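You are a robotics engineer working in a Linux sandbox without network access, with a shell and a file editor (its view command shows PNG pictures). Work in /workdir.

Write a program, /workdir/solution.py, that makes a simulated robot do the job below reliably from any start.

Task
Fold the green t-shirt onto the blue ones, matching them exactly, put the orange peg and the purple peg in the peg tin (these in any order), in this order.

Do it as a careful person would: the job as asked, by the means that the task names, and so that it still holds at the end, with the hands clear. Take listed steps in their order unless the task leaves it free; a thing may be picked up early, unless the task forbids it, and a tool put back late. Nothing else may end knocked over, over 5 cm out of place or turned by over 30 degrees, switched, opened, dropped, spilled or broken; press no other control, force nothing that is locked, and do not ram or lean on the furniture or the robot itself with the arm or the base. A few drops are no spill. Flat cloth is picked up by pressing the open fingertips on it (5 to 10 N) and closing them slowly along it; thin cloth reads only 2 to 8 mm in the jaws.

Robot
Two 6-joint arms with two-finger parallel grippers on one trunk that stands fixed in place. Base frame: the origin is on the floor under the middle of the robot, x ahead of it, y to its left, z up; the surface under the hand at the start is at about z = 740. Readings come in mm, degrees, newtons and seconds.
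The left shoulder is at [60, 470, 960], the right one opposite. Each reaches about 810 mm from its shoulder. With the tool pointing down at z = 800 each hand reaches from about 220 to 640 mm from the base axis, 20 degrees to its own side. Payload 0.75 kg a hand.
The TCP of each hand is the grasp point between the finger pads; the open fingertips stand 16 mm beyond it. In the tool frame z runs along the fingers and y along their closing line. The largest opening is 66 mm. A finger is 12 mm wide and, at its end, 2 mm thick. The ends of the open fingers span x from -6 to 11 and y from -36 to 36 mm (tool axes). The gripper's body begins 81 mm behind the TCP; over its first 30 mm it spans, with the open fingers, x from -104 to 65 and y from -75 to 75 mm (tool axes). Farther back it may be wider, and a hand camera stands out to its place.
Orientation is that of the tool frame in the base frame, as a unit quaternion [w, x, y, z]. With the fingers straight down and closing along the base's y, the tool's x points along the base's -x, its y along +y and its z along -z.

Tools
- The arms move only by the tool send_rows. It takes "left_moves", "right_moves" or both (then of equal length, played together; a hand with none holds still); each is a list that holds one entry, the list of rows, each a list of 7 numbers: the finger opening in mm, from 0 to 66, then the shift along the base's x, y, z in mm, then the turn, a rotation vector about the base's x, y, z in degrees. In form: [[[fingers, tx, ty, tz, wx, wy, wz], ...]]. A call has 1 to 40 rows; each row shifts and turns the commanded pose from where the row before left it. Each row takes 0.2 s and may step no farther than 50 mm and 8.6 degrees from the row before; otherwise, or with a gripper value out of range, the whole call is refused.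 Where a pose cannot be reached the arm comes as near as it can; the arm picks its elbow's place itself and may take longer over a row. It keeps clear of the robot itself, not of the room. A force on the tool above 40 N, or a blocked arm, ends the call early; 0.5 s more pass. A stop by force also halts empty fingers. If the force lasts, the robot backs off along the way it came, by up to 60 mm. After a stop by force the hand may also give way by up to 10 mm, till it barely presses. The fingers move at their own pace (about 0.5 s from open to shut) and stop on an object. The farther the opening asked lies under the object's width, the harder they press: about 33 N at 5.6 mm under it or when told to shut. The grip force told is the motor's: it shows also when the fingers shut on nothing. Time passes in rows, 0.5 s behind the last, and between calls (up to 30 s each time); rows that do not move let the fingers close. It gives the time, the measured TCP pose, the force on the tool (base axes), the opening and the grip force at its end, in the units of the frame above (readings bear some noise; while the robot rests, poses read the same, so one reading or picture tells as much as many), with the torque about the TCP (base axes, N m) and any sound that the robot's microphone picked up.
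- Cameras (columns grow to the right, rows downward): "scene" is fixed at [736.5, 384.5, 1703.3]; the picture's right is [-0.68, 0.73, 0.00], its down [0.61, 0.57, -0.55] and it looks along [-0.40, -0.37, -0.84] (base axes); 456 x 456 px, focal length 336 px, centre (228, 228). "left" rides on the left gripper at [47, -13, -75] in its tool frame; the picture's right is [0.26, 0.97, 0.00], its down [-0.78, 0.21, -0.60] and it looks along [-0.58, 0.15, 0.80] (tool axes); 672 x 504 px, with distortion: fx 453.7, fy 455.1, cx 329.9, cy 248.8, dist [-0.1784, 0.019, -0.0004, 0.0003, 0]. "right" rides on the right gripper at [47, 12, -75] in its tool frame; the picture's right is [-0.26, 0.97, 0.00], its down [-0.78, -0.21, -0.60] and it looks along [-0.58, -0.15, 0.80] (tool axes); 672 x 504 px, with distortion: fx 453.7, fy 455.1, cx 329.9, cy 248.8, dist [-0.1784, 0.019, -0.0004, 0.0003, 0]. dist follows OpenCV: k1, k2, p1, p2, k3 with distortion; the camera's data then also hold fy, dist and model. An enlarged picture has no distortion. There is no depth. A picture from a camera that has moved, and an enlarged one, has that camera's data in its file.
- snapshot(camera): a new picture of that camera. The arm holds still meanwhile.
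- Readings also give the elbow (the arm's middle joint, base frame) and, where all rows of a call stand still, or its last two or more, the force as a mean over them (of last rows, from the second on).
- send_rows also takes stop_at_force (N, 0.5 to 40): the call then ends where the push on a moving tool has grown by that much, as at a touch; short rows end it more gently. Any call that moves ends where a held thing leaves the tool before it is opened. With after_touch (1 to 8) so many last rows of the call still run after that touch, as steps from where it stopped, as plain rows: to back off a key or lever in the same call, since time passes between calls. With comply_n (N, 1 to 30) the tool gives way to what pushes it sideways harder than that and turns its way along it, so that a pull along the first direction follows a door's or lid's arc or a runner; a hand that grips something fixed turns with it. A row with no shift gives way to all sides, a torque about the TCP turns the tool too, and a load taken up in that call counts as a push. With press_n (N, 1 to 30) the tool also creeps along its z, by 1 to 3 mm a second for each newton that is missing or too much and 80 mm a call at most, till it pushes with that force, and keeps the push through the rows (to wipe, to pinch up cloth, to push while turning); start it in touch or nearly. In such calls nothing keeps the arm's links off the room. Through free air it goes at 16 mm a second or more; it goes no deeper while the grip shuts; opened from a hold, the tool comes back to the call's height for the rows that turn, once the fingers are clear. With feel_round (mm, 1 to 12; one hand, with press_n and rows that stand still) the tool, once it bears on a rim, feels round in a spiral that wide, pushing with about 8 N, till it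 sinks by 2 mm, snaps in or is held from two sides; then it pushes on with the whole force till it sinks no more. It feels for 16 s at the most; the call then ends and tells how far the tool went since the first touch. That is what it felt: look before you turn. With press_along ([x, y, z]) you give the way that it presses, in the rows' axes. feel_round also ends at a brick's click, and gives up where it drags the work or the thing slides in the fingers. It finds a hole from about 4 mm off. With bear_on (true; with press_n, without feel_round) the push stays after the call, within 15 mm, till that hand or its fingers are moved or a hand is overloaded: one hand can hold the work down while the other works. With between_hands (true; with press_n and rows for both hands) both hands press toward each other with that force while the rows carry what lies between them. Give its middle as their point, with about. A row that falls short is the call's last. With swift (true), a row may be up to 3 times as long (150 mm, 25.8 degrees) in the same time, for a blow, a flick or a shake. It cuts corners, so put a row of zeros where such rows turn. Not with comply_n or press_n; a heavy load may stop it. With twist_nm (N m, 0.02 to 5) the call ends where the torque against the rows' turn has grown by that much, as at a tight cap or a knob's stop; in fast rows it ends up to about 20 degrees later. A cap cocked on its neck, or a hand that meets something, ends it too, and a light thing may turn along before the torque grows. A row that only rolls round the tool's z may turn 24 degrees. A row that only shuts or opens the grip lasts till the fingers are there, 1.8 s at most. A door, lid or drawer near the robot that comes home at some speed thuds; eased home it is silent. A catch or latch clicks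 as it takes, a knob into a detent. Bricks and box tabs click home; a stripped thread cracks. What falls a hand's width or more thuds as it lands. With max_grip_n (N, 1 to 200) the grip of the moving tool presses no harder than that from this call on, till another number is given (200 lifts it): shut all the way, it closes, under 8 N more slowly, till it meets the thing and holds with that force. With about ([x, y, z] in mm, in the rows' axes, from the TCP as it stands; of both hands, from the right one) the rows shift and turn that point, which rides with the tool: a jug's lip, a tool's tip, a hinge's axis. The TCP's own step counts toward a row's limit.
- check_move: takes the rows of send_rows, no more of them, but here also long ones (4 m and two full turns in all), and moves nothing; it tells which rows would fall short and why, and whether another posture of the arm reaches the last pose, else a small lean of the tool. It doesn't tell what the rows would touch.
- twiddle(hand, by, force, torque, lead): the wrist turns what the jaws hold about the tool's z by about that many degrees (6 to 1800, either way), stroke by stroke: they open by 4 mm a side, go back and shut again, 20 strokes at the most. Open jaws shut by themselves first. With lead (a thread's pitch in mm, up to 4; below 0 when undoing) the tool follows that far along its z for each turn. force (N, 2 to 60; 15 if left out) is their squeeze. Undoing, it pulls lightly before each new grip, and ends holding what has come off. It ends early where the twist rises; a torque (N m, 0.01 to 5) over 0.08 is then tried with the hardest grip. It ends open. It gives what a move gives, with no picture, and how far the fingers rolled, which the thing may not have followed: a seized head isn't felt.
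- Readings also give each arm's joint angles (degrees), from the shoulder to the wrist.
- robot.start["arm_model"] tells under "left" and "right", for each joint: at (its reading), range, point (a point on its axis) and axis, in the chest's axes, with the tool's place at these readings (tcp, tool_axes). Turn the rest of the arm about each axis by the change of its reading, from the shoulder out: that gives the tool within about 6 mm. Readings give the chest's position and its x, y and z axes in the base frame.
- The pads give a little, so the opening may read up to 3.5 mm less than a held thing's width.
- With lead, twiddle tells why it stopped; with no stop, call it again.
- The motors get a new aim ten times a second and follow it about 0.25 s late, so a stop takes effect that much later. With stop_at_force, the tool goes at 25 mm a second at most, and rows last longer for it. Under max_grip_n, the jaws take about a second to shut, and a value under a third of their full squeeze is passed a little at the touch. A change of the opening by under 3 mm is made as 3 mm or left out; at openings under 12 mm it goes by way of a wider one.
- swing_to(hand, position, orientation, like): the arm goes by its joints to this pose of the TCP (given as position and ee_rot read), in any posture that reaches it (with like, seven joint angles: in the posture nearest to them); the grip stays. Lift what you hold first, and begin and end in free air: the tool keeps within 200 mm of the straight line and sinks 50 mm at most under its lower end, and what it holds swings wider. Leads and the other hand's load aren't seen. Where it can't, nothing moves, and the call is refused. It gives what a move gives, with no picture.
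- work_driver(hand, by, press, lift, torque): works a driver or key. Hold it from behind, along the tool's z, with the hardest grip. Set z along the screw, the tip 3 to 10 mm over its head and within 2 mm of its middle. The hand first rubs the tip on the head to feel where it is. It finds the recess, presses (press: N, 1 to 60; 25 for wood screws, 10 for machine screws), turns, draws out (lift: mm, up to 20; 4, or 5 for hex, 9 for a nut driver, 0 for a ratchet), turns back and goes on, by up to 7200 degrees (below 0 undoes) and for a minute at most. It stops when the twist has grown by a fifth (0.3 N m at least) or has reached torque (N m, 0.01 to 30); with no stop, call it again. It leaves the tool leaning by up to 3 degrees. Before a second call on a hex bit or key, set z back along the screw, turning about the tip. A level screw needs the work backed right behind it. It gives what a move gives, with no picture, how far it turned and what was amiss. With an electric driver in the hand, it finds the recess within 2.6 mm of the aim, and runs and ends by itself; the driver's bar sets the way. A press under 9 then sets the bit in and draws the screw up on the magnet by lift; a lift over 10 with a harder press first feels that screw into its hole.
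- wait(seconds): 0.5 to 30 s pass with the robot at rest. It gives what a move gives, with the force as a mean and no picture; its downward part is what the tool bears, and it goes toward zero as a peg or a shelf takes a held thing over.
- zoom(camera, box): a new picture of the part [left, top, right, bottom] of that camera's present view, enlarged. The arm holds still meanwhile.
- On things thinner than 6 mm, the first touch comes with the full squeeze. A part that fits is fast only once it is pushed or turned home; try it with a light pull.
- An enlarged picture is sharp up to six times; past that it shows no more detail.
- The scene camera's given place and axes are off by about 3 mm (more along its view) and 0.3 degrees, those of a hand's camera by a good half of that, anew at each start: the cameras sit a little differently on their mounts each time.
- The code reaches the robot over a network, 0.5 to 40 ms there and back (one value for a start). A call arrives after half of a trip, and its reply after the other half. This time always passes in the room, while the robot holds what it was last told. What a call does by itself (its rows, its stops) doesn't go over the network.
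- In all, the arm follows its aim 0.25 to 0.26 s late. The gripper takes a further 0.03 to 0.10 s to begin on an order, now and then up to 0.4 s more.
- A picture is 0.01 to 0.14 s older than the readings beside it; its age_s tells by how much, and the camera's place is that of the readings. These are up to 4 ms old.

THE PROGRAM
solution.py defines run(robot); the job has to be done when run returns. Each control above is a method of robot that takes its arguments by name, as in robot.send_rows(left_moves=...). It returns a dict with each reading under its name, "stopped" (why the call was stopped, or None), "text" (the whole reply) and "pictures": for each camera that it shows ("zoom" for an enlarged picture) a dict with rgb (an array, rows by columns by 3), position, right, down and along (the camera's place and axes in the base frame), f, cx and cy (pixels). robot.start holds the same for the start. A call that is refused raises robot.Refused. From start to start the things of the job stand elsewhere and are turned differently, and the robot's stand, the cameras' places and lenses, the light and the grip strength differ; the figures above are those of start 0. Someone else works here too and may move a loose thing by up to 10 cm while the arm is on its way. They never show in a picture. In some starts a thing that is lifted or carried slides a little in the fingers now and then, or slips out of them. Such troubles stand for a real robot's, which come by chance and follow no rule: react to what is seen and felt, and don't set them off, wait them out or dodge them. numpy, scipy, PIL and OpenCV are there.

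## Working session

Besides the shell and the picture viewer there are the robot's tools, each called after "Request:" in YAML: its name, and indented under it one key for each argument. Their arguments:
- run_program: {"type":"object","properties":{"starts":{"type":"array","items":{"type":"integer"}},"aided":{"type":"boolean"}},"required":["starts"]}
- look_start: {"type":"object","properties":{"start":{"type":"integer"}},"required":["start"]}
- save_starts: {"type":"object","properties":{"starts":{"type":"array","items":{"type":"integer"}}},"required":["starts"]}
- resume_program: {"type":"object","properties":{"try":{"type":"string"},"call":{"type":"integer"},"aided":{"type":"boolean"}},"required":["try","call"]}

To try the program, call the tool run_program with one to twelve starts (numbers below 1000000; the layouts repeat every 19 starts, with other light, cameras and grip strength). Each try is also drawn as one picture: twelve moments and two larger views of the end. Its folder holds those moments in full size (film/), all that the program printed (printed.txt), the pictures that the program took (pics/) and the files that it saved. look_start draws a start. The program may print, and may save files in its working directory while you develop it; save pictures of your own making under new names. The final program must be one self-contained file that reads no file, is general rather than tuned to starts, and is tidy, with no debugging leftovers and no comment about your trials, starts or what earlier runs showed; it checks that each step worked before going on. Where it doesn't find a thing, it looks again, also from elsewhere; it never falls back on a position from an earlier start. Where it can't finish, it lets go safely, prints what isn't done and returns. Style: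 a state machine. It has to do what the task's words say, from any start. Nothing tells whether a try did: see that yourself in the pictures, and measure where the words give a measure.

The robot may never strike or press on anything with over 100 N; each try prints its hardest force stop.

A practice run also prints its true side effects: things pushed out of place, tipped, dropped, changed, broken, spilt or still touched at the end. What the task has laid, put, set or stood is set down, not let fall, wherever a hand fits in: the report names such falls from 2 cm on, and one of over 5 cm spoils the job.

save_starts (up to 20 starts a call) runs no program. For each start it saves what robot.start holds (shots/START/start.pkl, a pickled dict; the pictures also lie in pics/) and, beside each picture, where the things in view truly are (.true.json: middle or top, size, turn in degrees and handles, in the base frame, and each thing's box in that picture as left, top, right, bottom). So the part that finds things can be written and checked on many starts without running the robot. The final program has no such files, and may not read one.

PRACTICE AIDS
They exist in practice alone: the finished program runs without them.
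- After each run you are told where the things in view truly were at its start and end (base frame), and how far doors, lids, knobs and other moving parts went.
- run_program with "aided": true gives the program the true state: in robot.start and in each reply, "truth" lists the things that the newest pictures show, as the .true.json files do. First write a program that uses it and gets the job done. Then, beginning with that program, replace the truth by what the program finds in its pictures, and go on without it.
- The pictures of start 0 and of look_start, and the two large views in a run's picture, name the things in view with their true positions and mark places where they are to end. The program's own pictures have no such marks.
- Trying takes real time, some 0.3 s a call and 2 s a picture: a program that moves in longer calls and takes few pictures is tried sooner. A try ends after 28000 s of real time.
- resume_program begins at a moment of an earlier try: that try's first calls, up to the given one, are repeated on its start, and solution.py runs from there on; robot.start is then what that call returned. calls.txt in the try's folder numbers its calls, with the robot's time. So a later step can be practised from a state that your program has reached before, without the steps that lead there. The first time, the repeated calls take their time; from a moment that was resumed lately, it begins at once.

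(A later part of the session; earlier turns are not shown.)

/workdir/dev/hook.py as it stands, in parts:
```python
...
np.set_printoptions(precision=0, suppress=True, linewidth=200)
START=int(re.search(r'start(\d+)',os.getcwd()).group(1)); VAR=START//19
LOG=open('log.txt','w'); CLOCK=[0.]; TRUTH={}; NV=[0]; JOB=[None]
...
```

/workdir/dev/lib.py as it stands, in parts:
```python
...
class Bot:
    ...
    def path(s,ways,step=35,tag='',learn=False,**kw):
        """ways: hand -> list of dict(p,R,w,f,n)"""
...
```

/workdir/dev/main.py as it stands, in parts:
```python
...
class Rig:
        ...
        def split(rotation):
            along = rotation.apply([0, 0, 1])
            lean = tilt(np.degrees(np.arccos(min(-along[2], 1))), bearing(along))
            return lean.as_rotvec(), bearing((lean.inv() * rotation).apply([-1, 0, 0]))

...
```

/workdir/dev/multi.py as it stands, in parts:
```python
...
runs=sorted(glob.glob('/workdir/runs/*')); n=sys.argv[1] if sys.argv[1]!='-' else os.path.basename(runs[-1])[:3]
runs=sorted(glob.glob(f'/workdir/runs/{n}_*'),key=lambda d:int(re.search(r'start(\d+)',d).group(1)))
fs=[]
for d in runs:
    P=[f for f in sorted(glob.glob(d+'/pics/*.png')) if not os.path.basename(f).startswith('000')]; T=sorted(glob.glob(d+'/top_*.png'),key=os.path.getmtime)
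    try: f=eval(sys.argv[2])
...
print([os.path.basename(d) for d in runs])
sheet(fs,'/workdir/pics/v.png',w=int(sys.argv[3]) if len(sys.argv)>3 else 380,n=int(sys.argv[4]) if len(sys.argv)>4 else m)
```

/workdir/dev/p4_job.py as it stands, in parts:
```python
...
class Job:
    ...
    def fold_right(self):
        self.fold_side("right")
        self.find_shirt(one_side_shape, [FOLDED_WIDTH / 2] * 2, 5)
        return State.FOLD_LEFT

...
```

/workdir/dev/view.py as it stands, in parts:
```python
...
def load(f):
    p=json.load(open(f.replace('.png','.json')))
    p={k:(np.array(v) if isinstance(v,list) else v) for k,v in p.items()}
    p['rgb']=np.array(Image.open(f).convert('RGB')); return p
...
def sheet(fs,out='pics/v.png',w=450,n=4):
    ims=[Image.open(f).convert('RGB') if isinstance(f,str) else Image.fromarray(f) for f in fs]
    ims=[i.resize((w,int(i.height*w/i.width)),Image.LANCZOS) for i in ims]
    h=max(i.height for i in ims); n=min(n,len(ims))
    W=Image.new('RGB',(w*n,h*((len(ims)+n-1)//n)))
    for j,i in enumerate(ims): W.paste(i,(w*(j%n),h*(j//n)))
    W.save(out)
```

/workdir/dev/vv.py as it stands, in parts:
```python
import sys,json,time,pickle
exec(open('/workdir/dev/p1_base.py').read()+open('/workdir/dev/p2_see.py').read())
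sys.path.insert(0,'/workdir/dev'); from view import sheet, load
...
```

Request:
run_program:
  starts: [1,7,9,20,26,28,38,39,45,58,59,64]
  aided: true

```text
start 1: the program ran to its end; ended at 165 s after 85 calls; force stops 0; side effects: none; picture: runs/018_start1/film.png
truly, at the start (base frame, mm): green t-shirt middle [424.0, -20.0, 742.0], its own corners (two of the hem, then the upper outer ends) [[193.0, -187.0, 742.0], [193.0, 146.0, 742.0], [539.0, 232.0, 743.0], [538.0, -272.0, 743.0]], the middle of its top edge [627.0, -20.0, 742.0], 100% lying open; orange peg middle [334.0, 308.0, 748.0], turned -90.0 degrees; wash tin top [569.0, -369.0, 744.0], turned -101.0 degrees; purple peg middle [605.0, 288.0, 748.0], turned -101.0 degrees; folded blue t-shirt middle [307.0, -436.0, 771.0], turned -89.0 degrees; folded blue t-shirt middle [305.0, -433.0, 750.0], turned -91.0 degrees; peg tin middle [569.0, -369.0, 762.0], turned -101.0 degrees
truly, at the end (base frame, mm): green t-shirt middle [288.0, -429.0, 798.0], its own corners (two of the hem, then the upper outer ends) [[396.0, -343.0, 787.0], [389.0, -455.0, 792.0], [334.0, -405.0, 786.0], [310.0, -501.0, 802.0]], the middle of its top edge [256.0, -430.0, 829.0], 26% lying open; orange peg middle [334.0, 308.0, 748.0], turned -90.0 degrees; wash tin top [569.0, -371.0, 744.0], turned -101.0 degrees; purple peg middle [605.0, 288.0, 748.0], turned -101.0 degrees; folded blue t-shirt middle [307.0, -436.0, 771.0], turned -89.0 degrees; folded blue t-shirt middle [305.0, -433.0, 750.0], turned -91.0 degrees

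start 7: the program ran to its end; ended at 136 s after 74 calls; force stops 0; side effects: none; picture: runs/018_start7/film.png
truly, at the start (base frame, mm): green t-shirt middle [435.0, -7.0, 742.0], its own corners (two of the hem, then the upper outer ends) [[203.0, -172.0, 742.0], [205.0, 161.0, 742.0], [551.0, 244.0, 743.0], [549.0, -260.0, 743.0]], the middle of its top edge [638.0, -8.0, 742.0], 100% lying open; orange peg middle [250.0, 306.0, 748.0], turned -179.0 degrees; wash tin top [619.0, -385.0, 744.0], turned -119.0 degrees; purple peg middle [396.0, 241.0, 748.0], turned -29.0 degrees; folded blue t-shirt middle [299.0, -388.0, 771.0], turned -86.0 degrees; folded blue t-shirt middle [300.0, -382.0, 750.0], turned -89.0 degrees
truly, at the end (base frame, mm): green t-shirt middle [277.0, -390.0, 797.0], its own corners (two of the hem, then the upper outer ends) [[384.0, -295.0, 788.0], [375.0, -399.0, 788.0], [279.0, -359.0, 787.0], [298.0, -437.0, 797.0]], the middle of its top edge [267.0, -362.0, 806.0], 23% lying open; orange peg middle [250.0, 306.0, 748.0], turned -179.0 degrees; wash tin top [619.0, -385.0, 744.0], turned -119.0 degrees; purple peg middle [396.0, 241.0, 748.0], turned -29.0 degrees; folded blue t-shirt middle [299.0, -389.0, 771.0], turned -86.0 degrees; folded blue t-shirt middle [300.0, -383.0, 750.0], turned -89.0 degrees; peg tin middle [619.0, -385.0, 762.0], turned -119.0 degrees

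start 9: the program ran to its end; ended at 145 s after 85 calls; force stops 0; side effects: none; picture: runs/018_start9/film.png
truly, at the start (base frame, mm): green t-shirt middle [440.0, -43.0, 742.0], its own corners (two of the hem, then the upper outer ends) [[214.0, -217.0, 742.0], [203.0, 116.0, 742.0], [547.0, 213.0, 743.0], [562.0, -291.0, 742.0]], the middle of its top edge [643.0, -36.0, 742.0], 100% lying open; orange peg middle [298.0, 201.0, 748.0], turned 174.0 degrees; wash tin top [655.0, -368.0, 744.0], turned -78.0 degrees; purple peg middle [581.0, 346.0, 748.0], turned 45.0 degrees; folded blue t-shirt middle [343.0, -493.0, 771.0], turned -91.0 degrees; folded blue t-shirt middle [341.0, -492.0, 750.0], turned -94.0 degrees
truly, at the end (base frame, mm): green t-shirt middle [363.0, -489.0, 797.0], its own corners (two of the hem, then the upper outer ends) [[479.0, -418.0, 767.0], [444.0, -505.0, 792.0], [420.0, -434.0, 803.0], [384.0, -527.0, 798.0]], the middle of its top edge [327.0, -520.0, 813.0], 23% lying open; orange peg middle [298.0, 201.0, 748.0], turned 174.0 degrees; wash tin top [655.0, -368.0, 744.0], turned -78.0 degrees; purple peg middle [581.0, 346.0, 748.0], turned 45.0 degrees; folded blue t-shirt middle [343.0, -493.0, 771.0], turned -91.0 degrees; folded blue t-shirt middle [341.0, -492.0, 750.0], turned -94.0 degrees

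start 20: the program ran to its end; ended at 163 s after 85 calls; force stops 0; side effects: none; picture: runs/018_start20/film.png
truly, at the start (base frame, mm): green t-shirt middle [424.0, -20.0, 742.0], its own corners (two of the hem, then the upper outer ends) [[193.0, -187.0, 742.0], [193.0, 146.0, 742.0], [539.0, 232.0, 743.0], [538.0, -272.0, 743.0]], the middle of its top edge [627.0, -20.0, 742.0], 100% lying open; orange peg middle [334.0, 308.0, 748.0], turned -90.0 degrees; wash tin top [569.0, -369.0, 744.0], turned -101.0 degrees; purple peg middle [605.0, 288.0, 748.0], turned -101.0 degrees; folded blue t-shirt middle [307.0, -436.0, 771.0], turned -89.0 degrees; folded blue t-shirt middle [305.0, -433.0, 750.0], turned -91.0 degrees; peg tin middle [569.0, -369.0, 762.0], turned -101.0 degrees
truly, at the end (base frame, mm): green t-shirt middle [306.0, -363.0, 785.0], its own corners (two of the hem, then the upper outer ends) [[301.0, -164.0, 746.0], [418.0, -253.0, 754.0], [357.0, -415.0, 798.0], [324.0, -485.0, 803.0]], the middle of its top edge [270.0, -422.0, 814.0], 33% lying open; orange peg middle [334.0, 308.0, 748.0], turned -90.0 degrees; wash tin top [569.0, -371.0, 744.0], turned -101.0 degrees; purple peg middle [605.0, 288.0, 748.0], turned -101.0 degrees; folded blue t-shirt middle [307.0, -436.0, 771.0], turned -89.0 degrees; folded blue t-shirt middle [305.0, -433.0, 750.0], turned -91.0 degrees

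start 26: the program ran to its end; ended at 152 s after 83 calls; force stops 0; side effects: none; picture: runs/018_start26/film.png
truly, at the start (base frame, mm): green t-shirt middle [435.0, -7.0, 742.0], its own corners (two of the hem, then the upper outer ends) [[203.0, -172.0, 742.0], [205.0, 161.0, 742.0], [551.0, 244.0, 743.0], [549.0, -260.0, 743.0]], the middle of its top edge [638.0, -8.0, 742.0], 100% lying open; orange peg middle [250.0, 306.0, 748.0], turned -179.0 degrees; wash tin top [619.0, -385.0, 744.0], turned -119.0 degrees; purple peg middle [396.0, 241.0, 748.0], turned -29.0 degrees; folded blue t-shirt middle [299.0, -388.0, 771.0], turned -86.0 degrees; folded blue t-shirt middle [300.0, -382.0, 750.0], turned -89.0 degrees
truly, at the end (base frame, mm): green t-shirt middle [284.0, -393.0, 798.0], its own corners (two of the hem, then the upper outer ends) [[382.0, -273.0, 759.0], [384.0, -424.0, 787.0], [309.0, -336.0, 791.0], [306.0, -463.0, 795.0]], the middle of its top edge [280.0, -434.0, 854.0], 26% lying open; orange peg middle [250.0, 306.0, 748.0], turned -179.0 degrees; wash tin top [619.0, -385.0, 744.0], turned -119.0 degrees; folded blue t-shirt middle [299.0, -388.0, 771.0], turned -86.0 degrees; folded blue t-shirt middle [300.0, -383.0, 750.0], turned -89.0 degrees; peg tin middle [619.0, -385.0, 762.0], turned -119.0 degrees

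start 28: the program ran to its end; ended at 141 s after 85 calls; force stops 0; side effects: none; picture: runs/018_start28/film.png
truly, at the start (base frame, mm): green t-shirt middle [440.0, -43.0, 742.0], its own corners (two of the hem, then the upper outer ends) [[214.0, -217.0, 742.0], [203.0, 116.0, 742.0], [547.0, 213.0, 743.0], [562.0, -291.0, 742.0]], the middle of its top edge [643.0, -36.0, 742.0], 100% lying open; orange peg middle [298.0, 201.0, 748.0], turned 174.0 degrees; wash tin top [655.0, -368.0, 744.0], turned -78.0 degrees; purple peg middle [581.0, 346.0, 748.0], turned 45.0 degrees; folded blue t-shirt middle [343.0, -493.0, 771.0], turned -91.0 degrees; folded blue t-shirt middle [341.0, -492.0, 750.0], turned -94.0 degrees
truly, at the end (base frame, mm): green t-shirt middle [355.0, -493.0, 798.0], its own corners (two of the hem, then the upper outer ends) [[470.0, -441.0, 784.0], [445.0, -522.0, 786.0], [418.0, -443.0, 795.0], [370.0, -531.0, 801.0]], the middle of its top edge [322.0, -532.0, 824.0], 25% lying open; orange peg middle [298.0, 201.0, 748.0], turned 174.0 degrees; wash tin top [655.0, -368.0, 744.0], turned -78.0 degrees; purple peg middle [581.0, 346.0, 748.0], turned 45.0 degrees; folded blue t-shirt middle [343.0, -493.0, 771.0], turned -91.0 degrees; folded blue t-shirt middle [341.0, -492.0, 750.0], turned -94.0 degrees

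start 38: the program ran to its end; ended at 128 s after 67 calls; force stops 1, the hardest at 46 N; side effects: none; picture: runs/018_start38/film.png
truly, at the start (base frame, mm): green t-shirt middle [413.0, -20.0, 742.0], its own corners (two of the hem, then the upper outer ends) [[182.0, -187.0, 742.0], [182.0, 146.0, 742.0], [528.0, 232.0, 743.0], [528.0, -272.0, 743.0]], the middle of its top edge [616.0, -20.0, 742.0], 100% lying open; orange peg middle [314.0, 396.0, 748.0], turned 149.0 degrees; wash tin top [575.0, -424.0, 744.0], turned -77.0 degrees; purple peg middle [386.0, 224.0, 748.0], turned -138.0 degrees; folded blue t-shirt middle [295.0, -439.0, 771.0], turned -93.0 degrees; folded blue t-shirt middle [293.0, -439.0, 750.0], turned -96.0 degrees; peg tin middle [575.0, -424.0, 762.0], turned -77.0 degrees
truly, at the end (base frame, mm): green t-shirt middle [307.0, -423.0, 792.0], its own corners (two of the hem, then the upper outer ends) [[414.0, -361.0, 780.0], [409.0, -449.0, 786.0], [323.0, -385.0, 794.0], [315.0, -466.0, 797.0]], the middle of its top edge [406.0, -441.0, 789.0], 27% lying open; orange peg middle [314.0, 396.0, 748.0], turned 149.0 degrees; wash tin top [575.0, -424.0, 744.0], turned -77.0 degrees; purple peg middle [386.0, 224.0, 748.0], turned -138.0 degrees; folded blue t-shirt middle [295.0, -447.0, 771.0], turned -95.0 degrees; folded blue t-shirt middle [293.0, -447.0, 750.0], turned -97.0 degrees; peg tin middle [575.0, -424.0, 762.0], turned -77.0 degrees

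start 39: the program ran to its end; ended at 123 s after 67 calls; force stops 0; side effects: none; picture: runs/018_start39/film.png
truly, at the start (base frame, mm): green t-shirt middle [424.0, -20.0, 742.0], its own corners (two of the hem, then the upper outer ends) [[193.0, -187.0, 742.0], [193.0, 146.0, 742.0], [539.0, 232.0, 743.0], [538.0, -272.0, 743.0]], the middle of its top edge [627.0, -20.0, 742.0], 100% lying open; orange peg middle [334.0, 308.0, 748.0], turned -90.0 degrees; wash tin top [569.0, -369.0, 744.0], turned -101.0 degrees; purple peg middle [605.0, 288.0, 748.0], turned -101.0 degrees; folded blue t-shirt middle [307.0, -436.0, 771.0], turned -89.0 degrees; folded blue t-shirt middle [305.0, -433.0, 750.0], turned -91.0 degrees; peg tin middle [569.0, -369.0, 762.0], turned -101.0 degrees
truly, at the end (base frame, mm): green t-shirt middle [324.0, -343.0, 774.0], its own corners (two of the hem, then the upper outer ends) [[416.0, -283.0, 746.0], [384.0, -527.0, 788.0], [313.0, -304.0, 749.0], [361.0, -288.0, 767.0]], the middle of its top edge [402.0, -251.0, 742.0], 32% lying open; orange peg middle [334.0, 308.0, 748.0], turned -90.0 degrees; wash tin top [572.0, -370.0, 744.0], turned -103.0 degrees; purple peg middle [605.0, 288.0, 748.0], turned -101.0 degrees; folded blue t-shirt middle [307.0, -436.0, 771.0], turned -89.0 degrees; folded blue t-shirt middle [305.0, -433.0, 750.0], turned -91.0 degrees; peg tin middle [572.0, -370.0, 762.0], turned -103.0 degrees

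start 45: the program ran to its end; ended at 129 s after 67 calls; force stops 0; side effects: none; picture: runs/018_start45/film.png
truly, at the start (base frame, mm): green t-shirt middle [435.0, -7.0, 742.0], its own corners (two of the hem, then the upper outer ends) [[203.0, -172.0, 742.0], [205.0, 161.0, 742.0], [551.0, 244.0, 743.0], [549.0, -260.0, 743.0]], the middle of its top edge [638.0, -8.0, 742.0], 100% lying open; orange peg middle [250.0, 306.0, 748.0], turned -179.0 degrees; wash tin top [619.0, -385.0, 744.0], turned -119.0 degrees; purple peg middle [396.0, 241.0, 748.0], turned -29.0 degrees; folded blue t-shirt middle [299.0, -388.0, 771.0], turned -86.0 degrees; folded blue t-shirt middle [300.0, -382.0, 750.0], turned -89.0 degrees
truly, at the end (base frame, mm): green t-shirt middle [312.0, -384.0, 793.0], its own corners (two of the hem, then the upper outer ends) [[414.0, -315.0, 772.0], [420.0, -428.0, 787.0], [335.0, -320.0, 791.0], [333.0, -413.0, 790.0]], the middle of its top edge [412.0, -353.0, 788.0], 26% lying open; orange peg middle [250.0, 306.0, 748.0], turned -179.0 degrees; wash tin top [619.0, -385.0, 744.0], turned -119.0 degrees; purple peg middle [396.0, 241.0, 748.0], turned -29.0 degrees; folded blue t-shirt middle [299.0, -410.0, 771.0], turned -85.0 degrees

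start 58: the program ran to its end; ended at 120 s after 67 calls; force stops 0; side effects: none; picture: runs/018_start58/film.png
truly, at the start (base frame, mm): green t-shirt middle [424.0, -20.0, 742.0], its own corners (two of the hem, then the upper outer ends) [[193.0, -187.0, 742.0], [193.0, 146.0, 742.0], [539.0, 232.0, 743.0], [538.0, -272.0, 743.0]], the middle of its top edge [627.0, -20.0, 742.0], 100% lying open; orange peg middle [334.0, 308.0, 748.0], turned -90.0 degrees; wash tin top [569.0, -369.0, 744.0], turned -101.0 degrees; purple peg middle [605.0, 288.0, 748.0], turned -101.0 degrees; folded blue t-shirt middle [307.0, -436.0, 771.0], turned -89.0 degrees; folded blue t-shirt middle [305.0, -433.0, 750.0], turned -91.0 degrees; peg tin middle [569.0, -369.0, 762.0], turned -101.0 degrees
truly, at the end (base frame, mm): green t-shirt middle [314.0, -408.0, 793.0], its own corners (two of the hem, then the upper outer ends) [[409.0, -333.0, 759.0], [413.0, -429.0, 788.0], [315.0, -342.0, 786.0], [332.0, -419.0, 794.0]], the middle of its top edge [407.0, -380.0, 795.0], 26% lying open; orange peg middle [334.0, 308.0, 748.0], turned -90.0 degrees; wash tin top [571.0, -369.0, 744.0], turned -102.0 degrees; purple peg middle [605.0, 288.0, 748.0], turned -101.0 degrees; folded blue t-shirt middle [307.0, -445.0, 771.0], turned -88.0 degrees; folded blue t-shirt middle [305.0, -434.0, 750.0], turned -91.0 degrees; peg tin middle [571.0, -369.0, 762.0], turned -102.0 degrees

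start 59: the program ran to its end; ended at 120 s after 67 calls; force stops 0; side effects: none; picture: runs/018_start59/film.png
truly, at the start (base frame, mm): green t-shirt middle [413.0, -20.0, 742.0], its own corners (two of the hem, then the upper outer ends) [[181.0, -187.0, 742.0], [182.0, 146.0, 742.0], [528.0, 232.0, 743.0], [528.0, -273.0, 743.0]], the middle of its top edge [616.0, -20.0, 742.0], 100% lying open; orange peg middle [288.0, 395.0, 748.0], turned 141.0 degrees; wash tin top [592.0, -334.0, 744.0], turned -86.0 degrees; purple peg middle [367.0, 299.0, 748.0], turned -8.0 degrees
truly, at the end (base frame, mm): green t-shirt middle [291.0, -406.0, 794.0], its own corners (two of the hem, then the upper outer ends) [[396.0, -313.0, 766.0], [372.0, -400.0, 808.0], [299.0, -359.0, 793.0], [308.0, -446.0, 796.0]], the middle of its top edge [391.0, -399.0, 808.0], 26% lying open; orange peg middle [288.0, 395.0, 748.0], turned 141.0 degrees; wash tin top [595.0, -333.0, 744.0], turned -88.0 degrees; purple peg middle [367.0, 299.0, 748.0], turned -8.0 degrees; folded blue t-shirt middle [295.0, -424.0, 771.0], turned -92.0 degrees; folded blue t-shirt middle [294.0, -421.0, 750.0], turned -95.0 degrees; peg tin middle [595.0, -333.0, 762.0], turned -88.0 degrees

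start 64: the program ran to its end; ended at 132 s after 67 calls; force stops 0; side effects: none; picture: runs/018_start64/film.png
truly, at the start (base frame, mm): green t-shirt middle [435.0, -7.0, 742.0], its own corners (two of the hem, then the upper outer ends) [[203.0, -172.0, 742.0], [204.0, 161.0, 742.0], [551.0, 245.0, 743.0], [549.0, -260.0, 743.0]], the middle of its top edge [638.0, -8.0, 742.0], 100% lying open; orange peg middle [250.0, 306.0, 748.0], turned -179.0 degrees; wash tin top [619.0, -385.0, 744.0], turned -119.0 degrees; purple peg middle [396.0, 241.0, 748.0], turned -29.0 degrees; folded blue t-shirt middle [300.0, -388.0, 771.0], turned -86.0 degrees; folded blue t-shirt middle [300.0, -382.0, 750.0], turned -89.0 degrees; peg tin middle [619.0, -385.0, 762.0], turned -119.0 degrees
truly, at the end (base frame, mm): green t-shirt middle [303.0, -366.0, 794.0], its own corners (two of the hem, then the upper outer ends) [[410.0, -290.0, 777.0], [417.0, -415.0, 788.0], [316.0, -299.0, 794.0], [323.0, -391.0, 790.0]], the middle of its top edge [400.0, -348.0, 788.0], 26% lying open; orange peg middle [250.0, 306.0, 748.0], turned -179.0 degrees; wash tin top [619.0, -385.0, 744.0], turned -119.0 degrees; purple peg middle [396.0, 241.0, 748.0], turned -29.0 degrees; folded blue t-shirt middle [300.0, -388.0, 771.0], turned -86.0 degrees; folded blue t-shirt middle [300.0, -382.0, 750.0], turned -89.0 degrees
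```

```bash
cd /workdir; cat > dev/seq.py <<'E'
"""python3 dev/seq.py RUN starts(comma or -) width name[:index] ...  -> pics/v.png"""
import sys,glob,os,re; sys.path.insert(0,'/workdir/dev')
from view import *
n=sys.argv[1]; runs=sorted(glob.glob(f'/workdir/runs/{n}_*'),key=lambda d:int(re.search(r'start(\d+)',d).group(1)))
if sys.argv[2]!='-': runs=[d for d in runs if re.search(r'start(\d+)',d).group(1) in sys.argv[2].split(',')]
w,_,cols=sys.argv[3].partition('x'); fs=[]
for d in runs:
    T=sorted(glob.glob(d+'/top_*.png'))
    for a in sys.argv[4:]:
        name,_,i=a.partition(':'); c=[t for t in T if t.endswith('_'+name+'.png')]
        try: im=load(c[int(i or 0)])
        except IndexError: im=np.zeros((9,10,3),np.uint8)
        if name in('packet','strip','one_side'):
            g=(im[...,1].astype(int)>im[...,0]*1.15)&(im[...,1].astype(int)>im[...,2]*1.15); P=np.argwhere(g)
            if len(P):
                c=np.median(P,0).astype(int); h=170 if name=='packet' else 260; im=np.pad(im,((h,h),(h,h),(0,0)))[c[0]:c[0]+2*h,c[1]:c[1]+2*h]
        im=cv2.resize(im,(int(w),int(w)),interpolation=cv2.INTER_AREA)
        if a==sys.argv[4]: cv2.putText(im,re.search(r'start(\d+)',d).group(1),(3,16),0,.55,(0,0,0),2)
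        fs.append(im)
sheet(fs,'/workdir/pics/v.png',w=int(w),n=int(cols or len(sys.argv)-4))
E
grep -n 'import' dev/view.py; python3 dev/seq.py 018 - 210 halved packet:0 packet:-1 grabbed over end;  grep -h END runs/018_start{1,7,9,20,26,28,38,39,45,58,59,64}/log.txt | cut -c9-
```

```text
1:import numpy as np, cv2, json, glob, sys, pickle
2:from PIL import Image
  END centre on pile [-8. 18.] yaw -0.8 extent [-116.  -77.] [100. 107.]
  END centre on pile [-2. -4.] yaw 6.7 extent [-103. -118.] [110. 111.]
  END centre on pile [39. 15.] yaw -0.9 extent [-72. -93.] [155. 101.]
  END centre on pile [10. 70.] yaw -22.9 extent [-82. -80.] [156. 190.]
  END centre on pile [5. 3.] yaw 5.7 extent [-109. -109.] [ 95. 102.]
  END centre on pile [19. 13.] yaw 4.2 extent [ -86. -103.] [131. 106.]
  END centre on pile [14.  7.] yaw 0.2 extent [-86. -98.] [121. 111.]
  END centre on pile [22. 39.] yaw -15.2 extent [-85. -92.] [144. 191.]
  END centre on pile [20. -4.] yaw 2.8 extent [ -97. -102.] [136.  97.]
  END centre on pile [21. 33.] yaw 13.0 extent [-86. -91.] [134. 167.]
  END centre on pile [ 5. 22.] yaw 18.1 extent [ -94. -123.] [120. 179.]
  END centre on pile [15. 15.] yaw 1.5 extent [-100.  -81.] [125. 113.]Traceback (most recent call last):
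  File "/workdir/dev/seq.py", line 11, in <module>
    try: im=load(c[int(i or 0)])
            ~~~~^^^^^^^^^^^^^^^^
  File "/workdir/dev/view.py", line 4, in load
    p=json.load(open(f.replace('.png','.json')))
                ~~~~^^^^^^^^^^^^^^^^^^^^^^^^^^^
FileNotFoundError: [Errno 2] No such file or directory: '/workdir/runs/018_start1/top_09_halved.json'
```

View /workdir/pics/v.png

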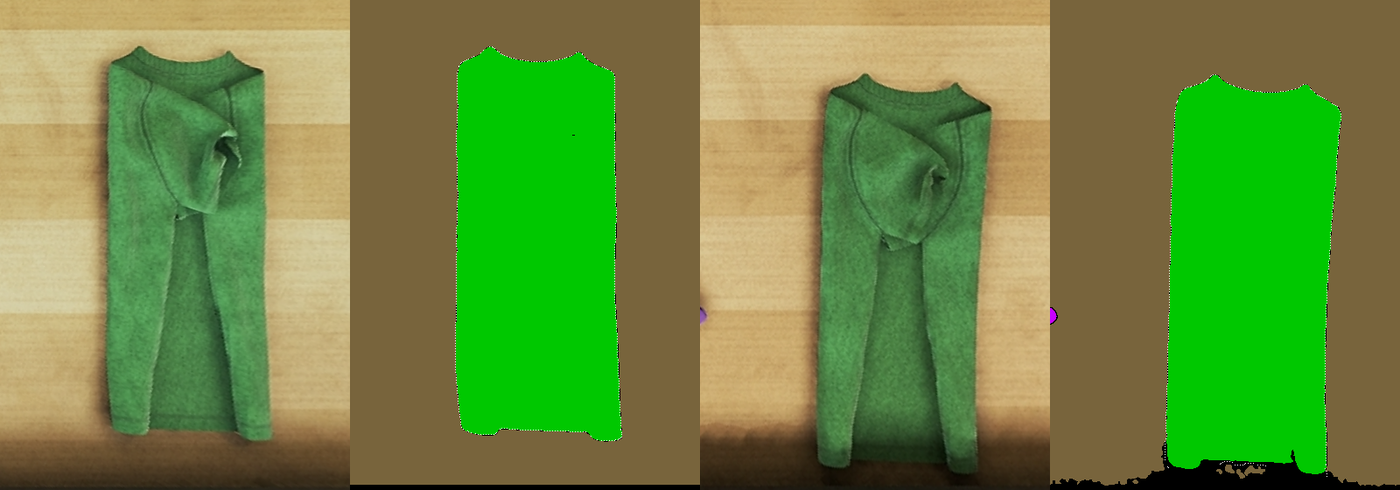

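```bash
cd /workdir && cat dev/seq.py && wc -l dev/*.py
```

```text
"""python3 dev/seq.py RUN starts(comma or -) width name[:index] ...  -> pics/v.png"""
import sys,glob,os,re; sys.path.insert(0,'/workdir/dev')
from view import *
n=sys.argv[1]; runs=sorted(glob.glob(f'/workdir/runs/{n}_*'),key=lambda d:int(re.search(r'start(\d+)',d).group(1)))
if sys.argv[2]!='-': runs=[d for d in runs if re.search(r'start(\d+)',d).group(1) in sys.argv[2].split(',')]
w,_,cols=sys.argv[3].partition('x'); fs=[]
for d in runs:
    T=sorted(glob.glob(d+'/top_*.png'))
    for a in sys.argv[4:]:
        name,_,i=a.partition(':'); c=[t for t in T if t.endswith('_'+name+'.png')]
        try: im=load(c[int(i or 0)])
        except IndexError: im=np.zeros((9,10,3),np.uint8)
        if name in('packet','strip','one_side'):
            g=(im[...,1].astype(int)>im[...,0]*1.15)&(im[...,1].astype(int)>im[...,2]*1.15); P=np.argwhere(g)
            if len(P):
                c=np.median(P,0).astype(int); h=170 if name=='packet' else 260; im=np.pad(im,((h,h),(h,h),(0,0)))[c[0]:c[0]+2*h,c[1]:c[1]+2*h]
        im=cv2.resize(im,(int(w),int(w)),interpolation=cv2.INTER_AREA)
        if a==sys.argv[4]: cv2.putText(im,re.search(r'start(\d+)',d).group(1),(3,16),0,.55,(0,0,0),2)
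        fs.append(im)
sheet(fs,'/workdir/pics/v.png',w=int(w),n=int(cols or len(sys.argv)-4))
     3 dev/e.py
    35 dev/fake.py
    94 dev/hook.py
    25 dev/kin.py
    14 dev/lay.py
   267 dev/lib.py
     8 dev/lib0.py
  1007 dev/main.py
    13 dev/multi.py
    15 dev/off.py
    90 dev/p1_base.py
   255 dev/p2_see.py
   255 dev/p3_move.py
   407 dev/p4_job.py
    20 dev/seq.py
     8 dev/show.py
    34 dev/view.py
    11 dev/vv.py
  2561 total
```

```bash
cd /workdir && cat dev/p1_base.py dev/p2_see.py
```

```text
"""Fold the green t-shirt onto the pile of blue ones, then put both pegs in the tin.

Lengths are in mm and angles in degrees, in the robot's base frame unless said otherwise.
"""
from collections import Counter
from dataclasses import dataclass
from enum import Enum, auto
from itertools import zip_longest

import cv2
import numpy as np
from scipy.optimize import least_squares
from scipy.spatial.transform import Rotation

TABLE = 740.0
UP = np.array([0.0, 0.0, 1.0])
SIDE = {"left": 1, "right": -1}
BODY_FRONT, BODY_HEIGHTS = 180.0, (776.0, 840.0)  # the robot's trunk overhangs the table


class Trouble(Exception):
    """The job cannot be carried on."""


# ---------------------------------------------------------------- geometry

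def way(angle):
    """The level unit vector at this angle from the base's x."""
    return np.array([np.cos(np.radians(angle)), np.sin(np.radians(angle)), 0.0])


def bearing(vector):
    return float(np.degrees(np.arctan2(vector[1], vector[0])))


def wrap(angle, period=360):
    return (angle + period / 2) % period - period / 2


def spot(x, y, height=0.0):
    return np.array([x, y, TABLE + height])


def tilt(lean, toward):
    """The rotation that swings downward fingers by lean toward a direction."""
    return Rotation.from_rotvec(np.radians(lean) * way(toward - 90))


def fingers_down(yaw=0.0, lean=0.0, toward=0.0):
    """Fingers pointing down and closing across the direction yaw, then leaned."""
    return tilt(lean, toward) * Rotation.from_euler("yz", [180, yaw], degrees=True)


@dataclass
class Frame:
    """A thing's own axes on the table: u along its yaw, v to the left of that."""
    x: float
    y: float
    yaw: float

    def at(self, u, v, height=0.0):
        return spot(self.x, self.y, height) + u * way(self.yaw) + v * way(self.yaw + 90)

    def axes(self):
        return np.array([way(self.yaw)[:2], way(self.yaw + 90)[:2]])

    def to_base(self, points):
        return np.asarray(points) @ self.axes() + (self.x, self.y)

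    def to_own(self, points):
        return (np.asarray(points)[..., :2] - (self.x, self.y)) @ self.axes().T

    def shifted(self, by):
        return Frame(self.x + by[0], self.y + by[1], self.yaw)


def from_polygon(points, polygon):
    """For each point: how far it lies outside a clockwise polygon, and the nearest side's way."""
    sides = np.roll(polygon, -1, axis=0) - polygon
    lengths = np.linalg.norm(sides, axis=1) + 1e-9
    ways = sides / lengths[:, None]
    offsets = np.asarray(points, float)[:, None, :2] - polygon
    along = np.clip((offsets * ways).sum(-1), 0, lengths)
    gaps = np.linalg.norm(offsets - along[..., None] * ways, axis=-1)
    across = ways[:, 0] * offsets[..., 1] - ways[:, 1] * offsets[..., 0]
    nearest = (gaps - 1e-6 * np.abs(across)).argmin(1)
    each = np.arange(len(offsets))
    return np.copysign(gaps[each, nearest], across[each, nearest]), ways[nearest]


# ---------------------------------------------------------------- the things' shapes

SHIRT_LENGTH = 451.0
SHIRT_MIDDLE = 235.0
NECK = [(440, 65), (451, 54), (440, 35), (434, 12)]
OPEN_SIDE = [(0, 166.5), (264, 167), (247, 203), (337, 258), (346, 252), (409, 140)]
FOLDED_LENGTH, FOLDED_WIDTH = 229.0, 189.0


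def mirrored(left, right=None):
    """A clockwise outline from its left half, listed from back to front."""
    return np.array(left + [(u, -v) for u, v in reversed(right or left)], float)


@dataclass
class Solid:
    """A thing whose outline, in its own frame, stands between two heights."""
    outline: np.ndarray
    low: float
    high: float
    grounds: tuple = ("wood",)

    @property
    def size(self):
        return np.ptp(self.outline, axis=0)


PILE = Solid(mirrored([(-112, 72), (-100, 85), (82, 88), (95, 62), (106, 50), (97, 22)]), 7, 36)
TIN = Solid(mirrored([(-64, 35), (-57, 42), (57, 42), (64, 35)]), 4, 45)
PEG = Solid(mirrored([(-43, 7.5), (43, 7.5)]), 3, 13, ("wood", "green", "blue"))


def folded_side(near, far):
    """A side folded in, by its half width at the hem and at the shoulder."""
    return [(0, near), (440 - (far - 65) * 0.42, far)]


def open_shape():
    """The shirt's outline in its own frame: u from the hem to the collar."""
    return mirrored(OPEN_SIDE + NECK)


def one_side_shape(near, far):
    return mirrored(OPEN_SIDE + NECK, folded_side(near, far) + NECK)


def strip_shape(near, far):
    return mirrored(folded_side(near, far) + NECK)


def packet_shape(length, half_width):
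    """The fully folded shirt, about its middle."""
    return mirrored([(-length / 2, half_width), (length / 2, half_width)])


# ---------------------------------------------------------------- seeing

def project(picture, points):
    """The pixels at which points show in a picture (far outside it if they don't)."""
    rays = np.asarray(points, float) - picture["position"]
    depth = np.maximum(rays @ picture["along"], 1e-3)
    x, y = rays @ picture["right"] / depth, rays @ picture["down"] / depth
    if picture.get("dist") is not None:
        k1, k2, p1, p2, k3 = picture["dist"]
        r2 = np.minimum(x * x + y * y, 1.6)
        gain = 1 + r2 * (k1 + r2 * (k2 + r2 * k3))
        x, y = (x * gain + 2 * p1 * x * y + p2 * (r2 + 2 * x * x),
                y * gain + 2 * p2 * x * y + p1 * (r2 + 2 * y * y))
    return np.stack([picture["cx"] + picture["f"] * x,
                     picture["cy"] + picture.get("fy", picture["f"]) * y], -1)


def around(point, reach):
    """A square region of the table: (least x, most x, least y, most y)."""
    return point[0] - reach, point[0] + reach, point[1] - reach, point[1] + reach


def distance_to(mask):
    return cv2.distanceTransform(np.uint8(~mask), cv2.DIST_L2, 3)


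class TopView:
    """A picture redrawn from straight above, a pixel to the mm, and sorted by colour."""

    def __init__(self, picture, region, height):
        self.eye = np.asarray(picture["position"], float)
        self.z = TABLE + height
        x, y = np.mgrid[region[0]:region[1], region[2]:region[3]]
        self.corner = np.array([region[0], region[2]])
        pixels = np.float32(project(picture, np.dstack([x, y, np.full(x.shape, self.z)])) - 0.5)
        size = np.array(picture["rgb"].shape[1::-1])
        seen = ((pixels > 1) & (pixels < size - 2)).all(-1)
        for z in BODY_HEIGHTS:
            seen &= x + (self.eye[0] - x) * max(z - self.z, 0) / (self.eye[2] - self.z) > BODY_FRONT
        pixels = np.clip(pixels, 0, size - 1).astype(np.float32)
        self.rgb = cv2.remap(picture["rgb"], pixels, None, cv2.INTER_LINEAR)
        smooth = cv2.GaussianBlur(np.float32(self.rgb) / 255, (0, 0), 1.0)
        hue, depth, light = cv2.split(cv2.cvtColor(smooth, cv2.COLOR_RGB2HSV))
        hue = (hue + 25) % 360 - 25

        def tint(low, high, least_depth, least_light):
            return seen & (hue > low) & (hue < high) & (depth > least_depth) & (light > least_light)

        lit_wood = tint(24, 66, 0.2, 0.42)

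        def of_wood(values, otherwise):
            return np.median(values[lit_wood]) if lit_wood.any() else otherwise

        redness = np.log((smooth[..., 0] + 0.02) / (smooth[..., 1] + 0.02))
        shade = np.clip((0.92 - light / of_wood(light, 0.8)) / 0.22, 0, 1)
        ruddy = redness > of_wood(redness, 0.2) + 0.19 + 0.12 * shade
        usual = of_wood(depth, 0.4)
        self.colour = {
            "green": tint(72, 165, 0.25, 0.09),
            "blue": tint(195, 240, 0.24, 0.07),
            "purple": tint(250, 335, 0.22, 0.12),
            "red": tint(-25, 14, 0.45, 0.12),
            "orange": tint(5, 36, 0.45, 0.2) & ruddy,
            "wood": tint(13, 66, 0.55 * usual, 0.42) | tint(13, 66, 0.8 * usual, 0.16),
        }

    def patches(self, colour, least_area):
        """The patches of a colour, holes filled, the largest first."""
        mask = cv2.morphologyEx(np.uint8(self.colour[colour]), cv2.MORPH_OPEN, np.ones((3, 3)))
        mask = cv2.morphologyEx(mask, cv2.MORPH_CLOSE, np.ones((5, 5)))
        rims = cv2.findContours(mask, cv2.RETR_EXTERNAL, cv2.CHAIN_APPROX_NONE)[0]
        rims = sorted((r for r in rims if cv2.contourArea(r) >= least_area),
                      key=cv2.contourArea, reverse=True)
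        return [cv2.drawContours(np.zeros_like(mask), [r], -1, 1, -1) > 0 for r in rims]

    def points(self, mask):
        return np.argwhere(mask) + self.corner

    def rim(self, patch, grounds=("wood",)):
        """Points where a patch truly ends: not where the robot or the picture's edge cuts it."""
        ground = np.any([self.colour[g] for g in grounds], axis=0) & ~patch
        ground = cv2.morphologyEx(np.uint8(ground), cv2.MORPH_OPEN, np.ones((4, 4))) > 0
        to_patch, to_ground = distance_to(patch), distance_to(ground)
        own = to_patch <= to_ground
        return self.points(own & (distance_to(~own) < 1.2) & (to_ground < 7)).astype(float)

    def silhouette(self, solid, frame):
        """The outline that a solid has in this view: each side from its foot or from its top."""
        corners = frame.to_base(solid.outline)
        ends = np.stack([corners, np.roll(corners, -1, axis=0)], 1) - self.eye[:2]
        (ax, ay), (bx, by) = ends.transpose(1, 2, 0)
        height = np.where(ay * bx > ax * by, solid.high, solid.low)
        scale = (self.eye[2] - self.z) / (self.eye[2] - TABLE - height)
        return (self.eye[:2] + ends * scale[:, None, None]).reshape(-1, 2)


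@dataclass
class Fit:
    """An outline laid over rim points."""
    values: np.ndarray  # x, y, yaw and whatever else was left free
    share: float        # of the points that lie on the outline
    hold: float         # mm of rim that fix it in its loosest direction

    @property
    def frame(self):
        return Frame(*self.values[:3])


def fit_outline(points, outline, guesses, near=6.0):
    """Lay outline(*values) over the points from each guess; all its sides may shrink a little."""
    if len(points) < 36:
        return Fit(np.array(guesses[0], float), 0.0, 0.0)
    every = max(3.0, len(points) / 250)
    points = np.random.default_rng(0).permutation(points)[:int(len(points) / every)]

    def misses(values, guess):
        gaps = from_polygon(points, outline(*values[:-1]))[0] - values[-1]
        return np.r_[gaps, 0.03 * (values[:-1] - guess), [0.15 * values[-1]] * 100]

    results = []
    for guess in guesses:
        values = np.r_[guess, 0.0]
        for scale in (4 * near, near / 2):
            result = least_squares(misses, values, loss="cauchy", f_scale=scale,
                                   max_nfev=30, args=(guess,))
            values = result.x
        results.append(result)
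    best = min(results, key=lambda result: result.cost).x
    gaps, ways = from_polygon(points, outline(*best[:-1]))
    on = ways[np.abs(gaps - best[-1]) < near]
    return Fit(best[:-1], len(on) / len(points), every * np.linalg.eigvalsh(on.T @ on)[0])


def see_solid(view, colour, solid, yaws=None):
    """The frame of a solid of this colour, or None. Without yaws it may lie any way."""
    length, width = solid.size
    for patch in view.patches(colour, length * width / 4)[:4]:
        points = view.points(patch)
        if len(points) > 3.5 * length * width:
            continue
        axis = bearing(np.linalg.eigh(np.cov(points.T))[1][:, 1])
        guesses = [(*(points.mean(0) + shift * way(yaw)[:2]), yaw)
                   for yaw in yaws or (axis, axis + 45, axis + 90, axis + 135) for shift in (-20, 20)]
        fit = fit_outline(view.rim(patch, solid.grounds),
                          lambda *v: view.silhouette(solid, Frame(*v)), guesses, min(7, width / 3.5))
        if fit.share > 0.6 and fit.hold > width / 4:
            return Frame(*fit.values[:2], wrap(fit.values[2], 180))
    return None


def see_peg(view, colour):
    return see_solid(view, colour, PEG)


def see_pile(view):
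    return see_solid(view, "blue", PILE, yaws=(-15, 15))


def see_tin(view):
    return see_solid(view, "red", TIN)


def shirt_rim(view):
    patches = view.patches("green", 1500)
    return view.rim(np.any(patches, axis=0), ("wood", "blue")) if patches else np.zeros((0, 2))


@dataclass
class Shirt:
    """The shirt as it lies: its frame, its shape there, and how much of its rim fits that."""
    frame: Frame
    shape: np.ndarray
    share: float

    def outline(self):
        return self.frame.to_base(self.shape)

    def half_width(self, u):
        return float(np.interp(u, *self.shape[:2].T))


def see_shirt(view, shape, sizes):
    """The shirt with this shape and about these sizes, or None if too little of it shows."""
    points = shirt_rim(view)
    if len(points) < 180:
        return None
    usual = shape(*sizes)
    centre = (usual.min(0) + usual.max(0)) / 2
    middle = (points.min(0) + points.max(0)) / 2
    guesses = [(*(middle - Frame(0, 0, yaw).to_base(centre)), yaw, *sizes) for yaw in (-15, 0, 15)]
    fit = fit_outline(points, lambda *v: Frame(*v[:3]).to_base(shape(*v[3:])), guesses, near=8.0)
    return Shirt(fit.frame, shape(*fit.values[3:]), fit.share) if fit.hold > 40 else None


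def see_shift(view, rim, outline):
    """How far rim points in a close view lie from where their outline was thought to be."""
    fit = fit_outline(rim, lambda x, y: outline + (x, y), [(0.0, 0.0)])
    return np.r_[fit.values, 0] if fit.share > 0.5 and np.linalg.norm(fit.values) < 40 else None
```

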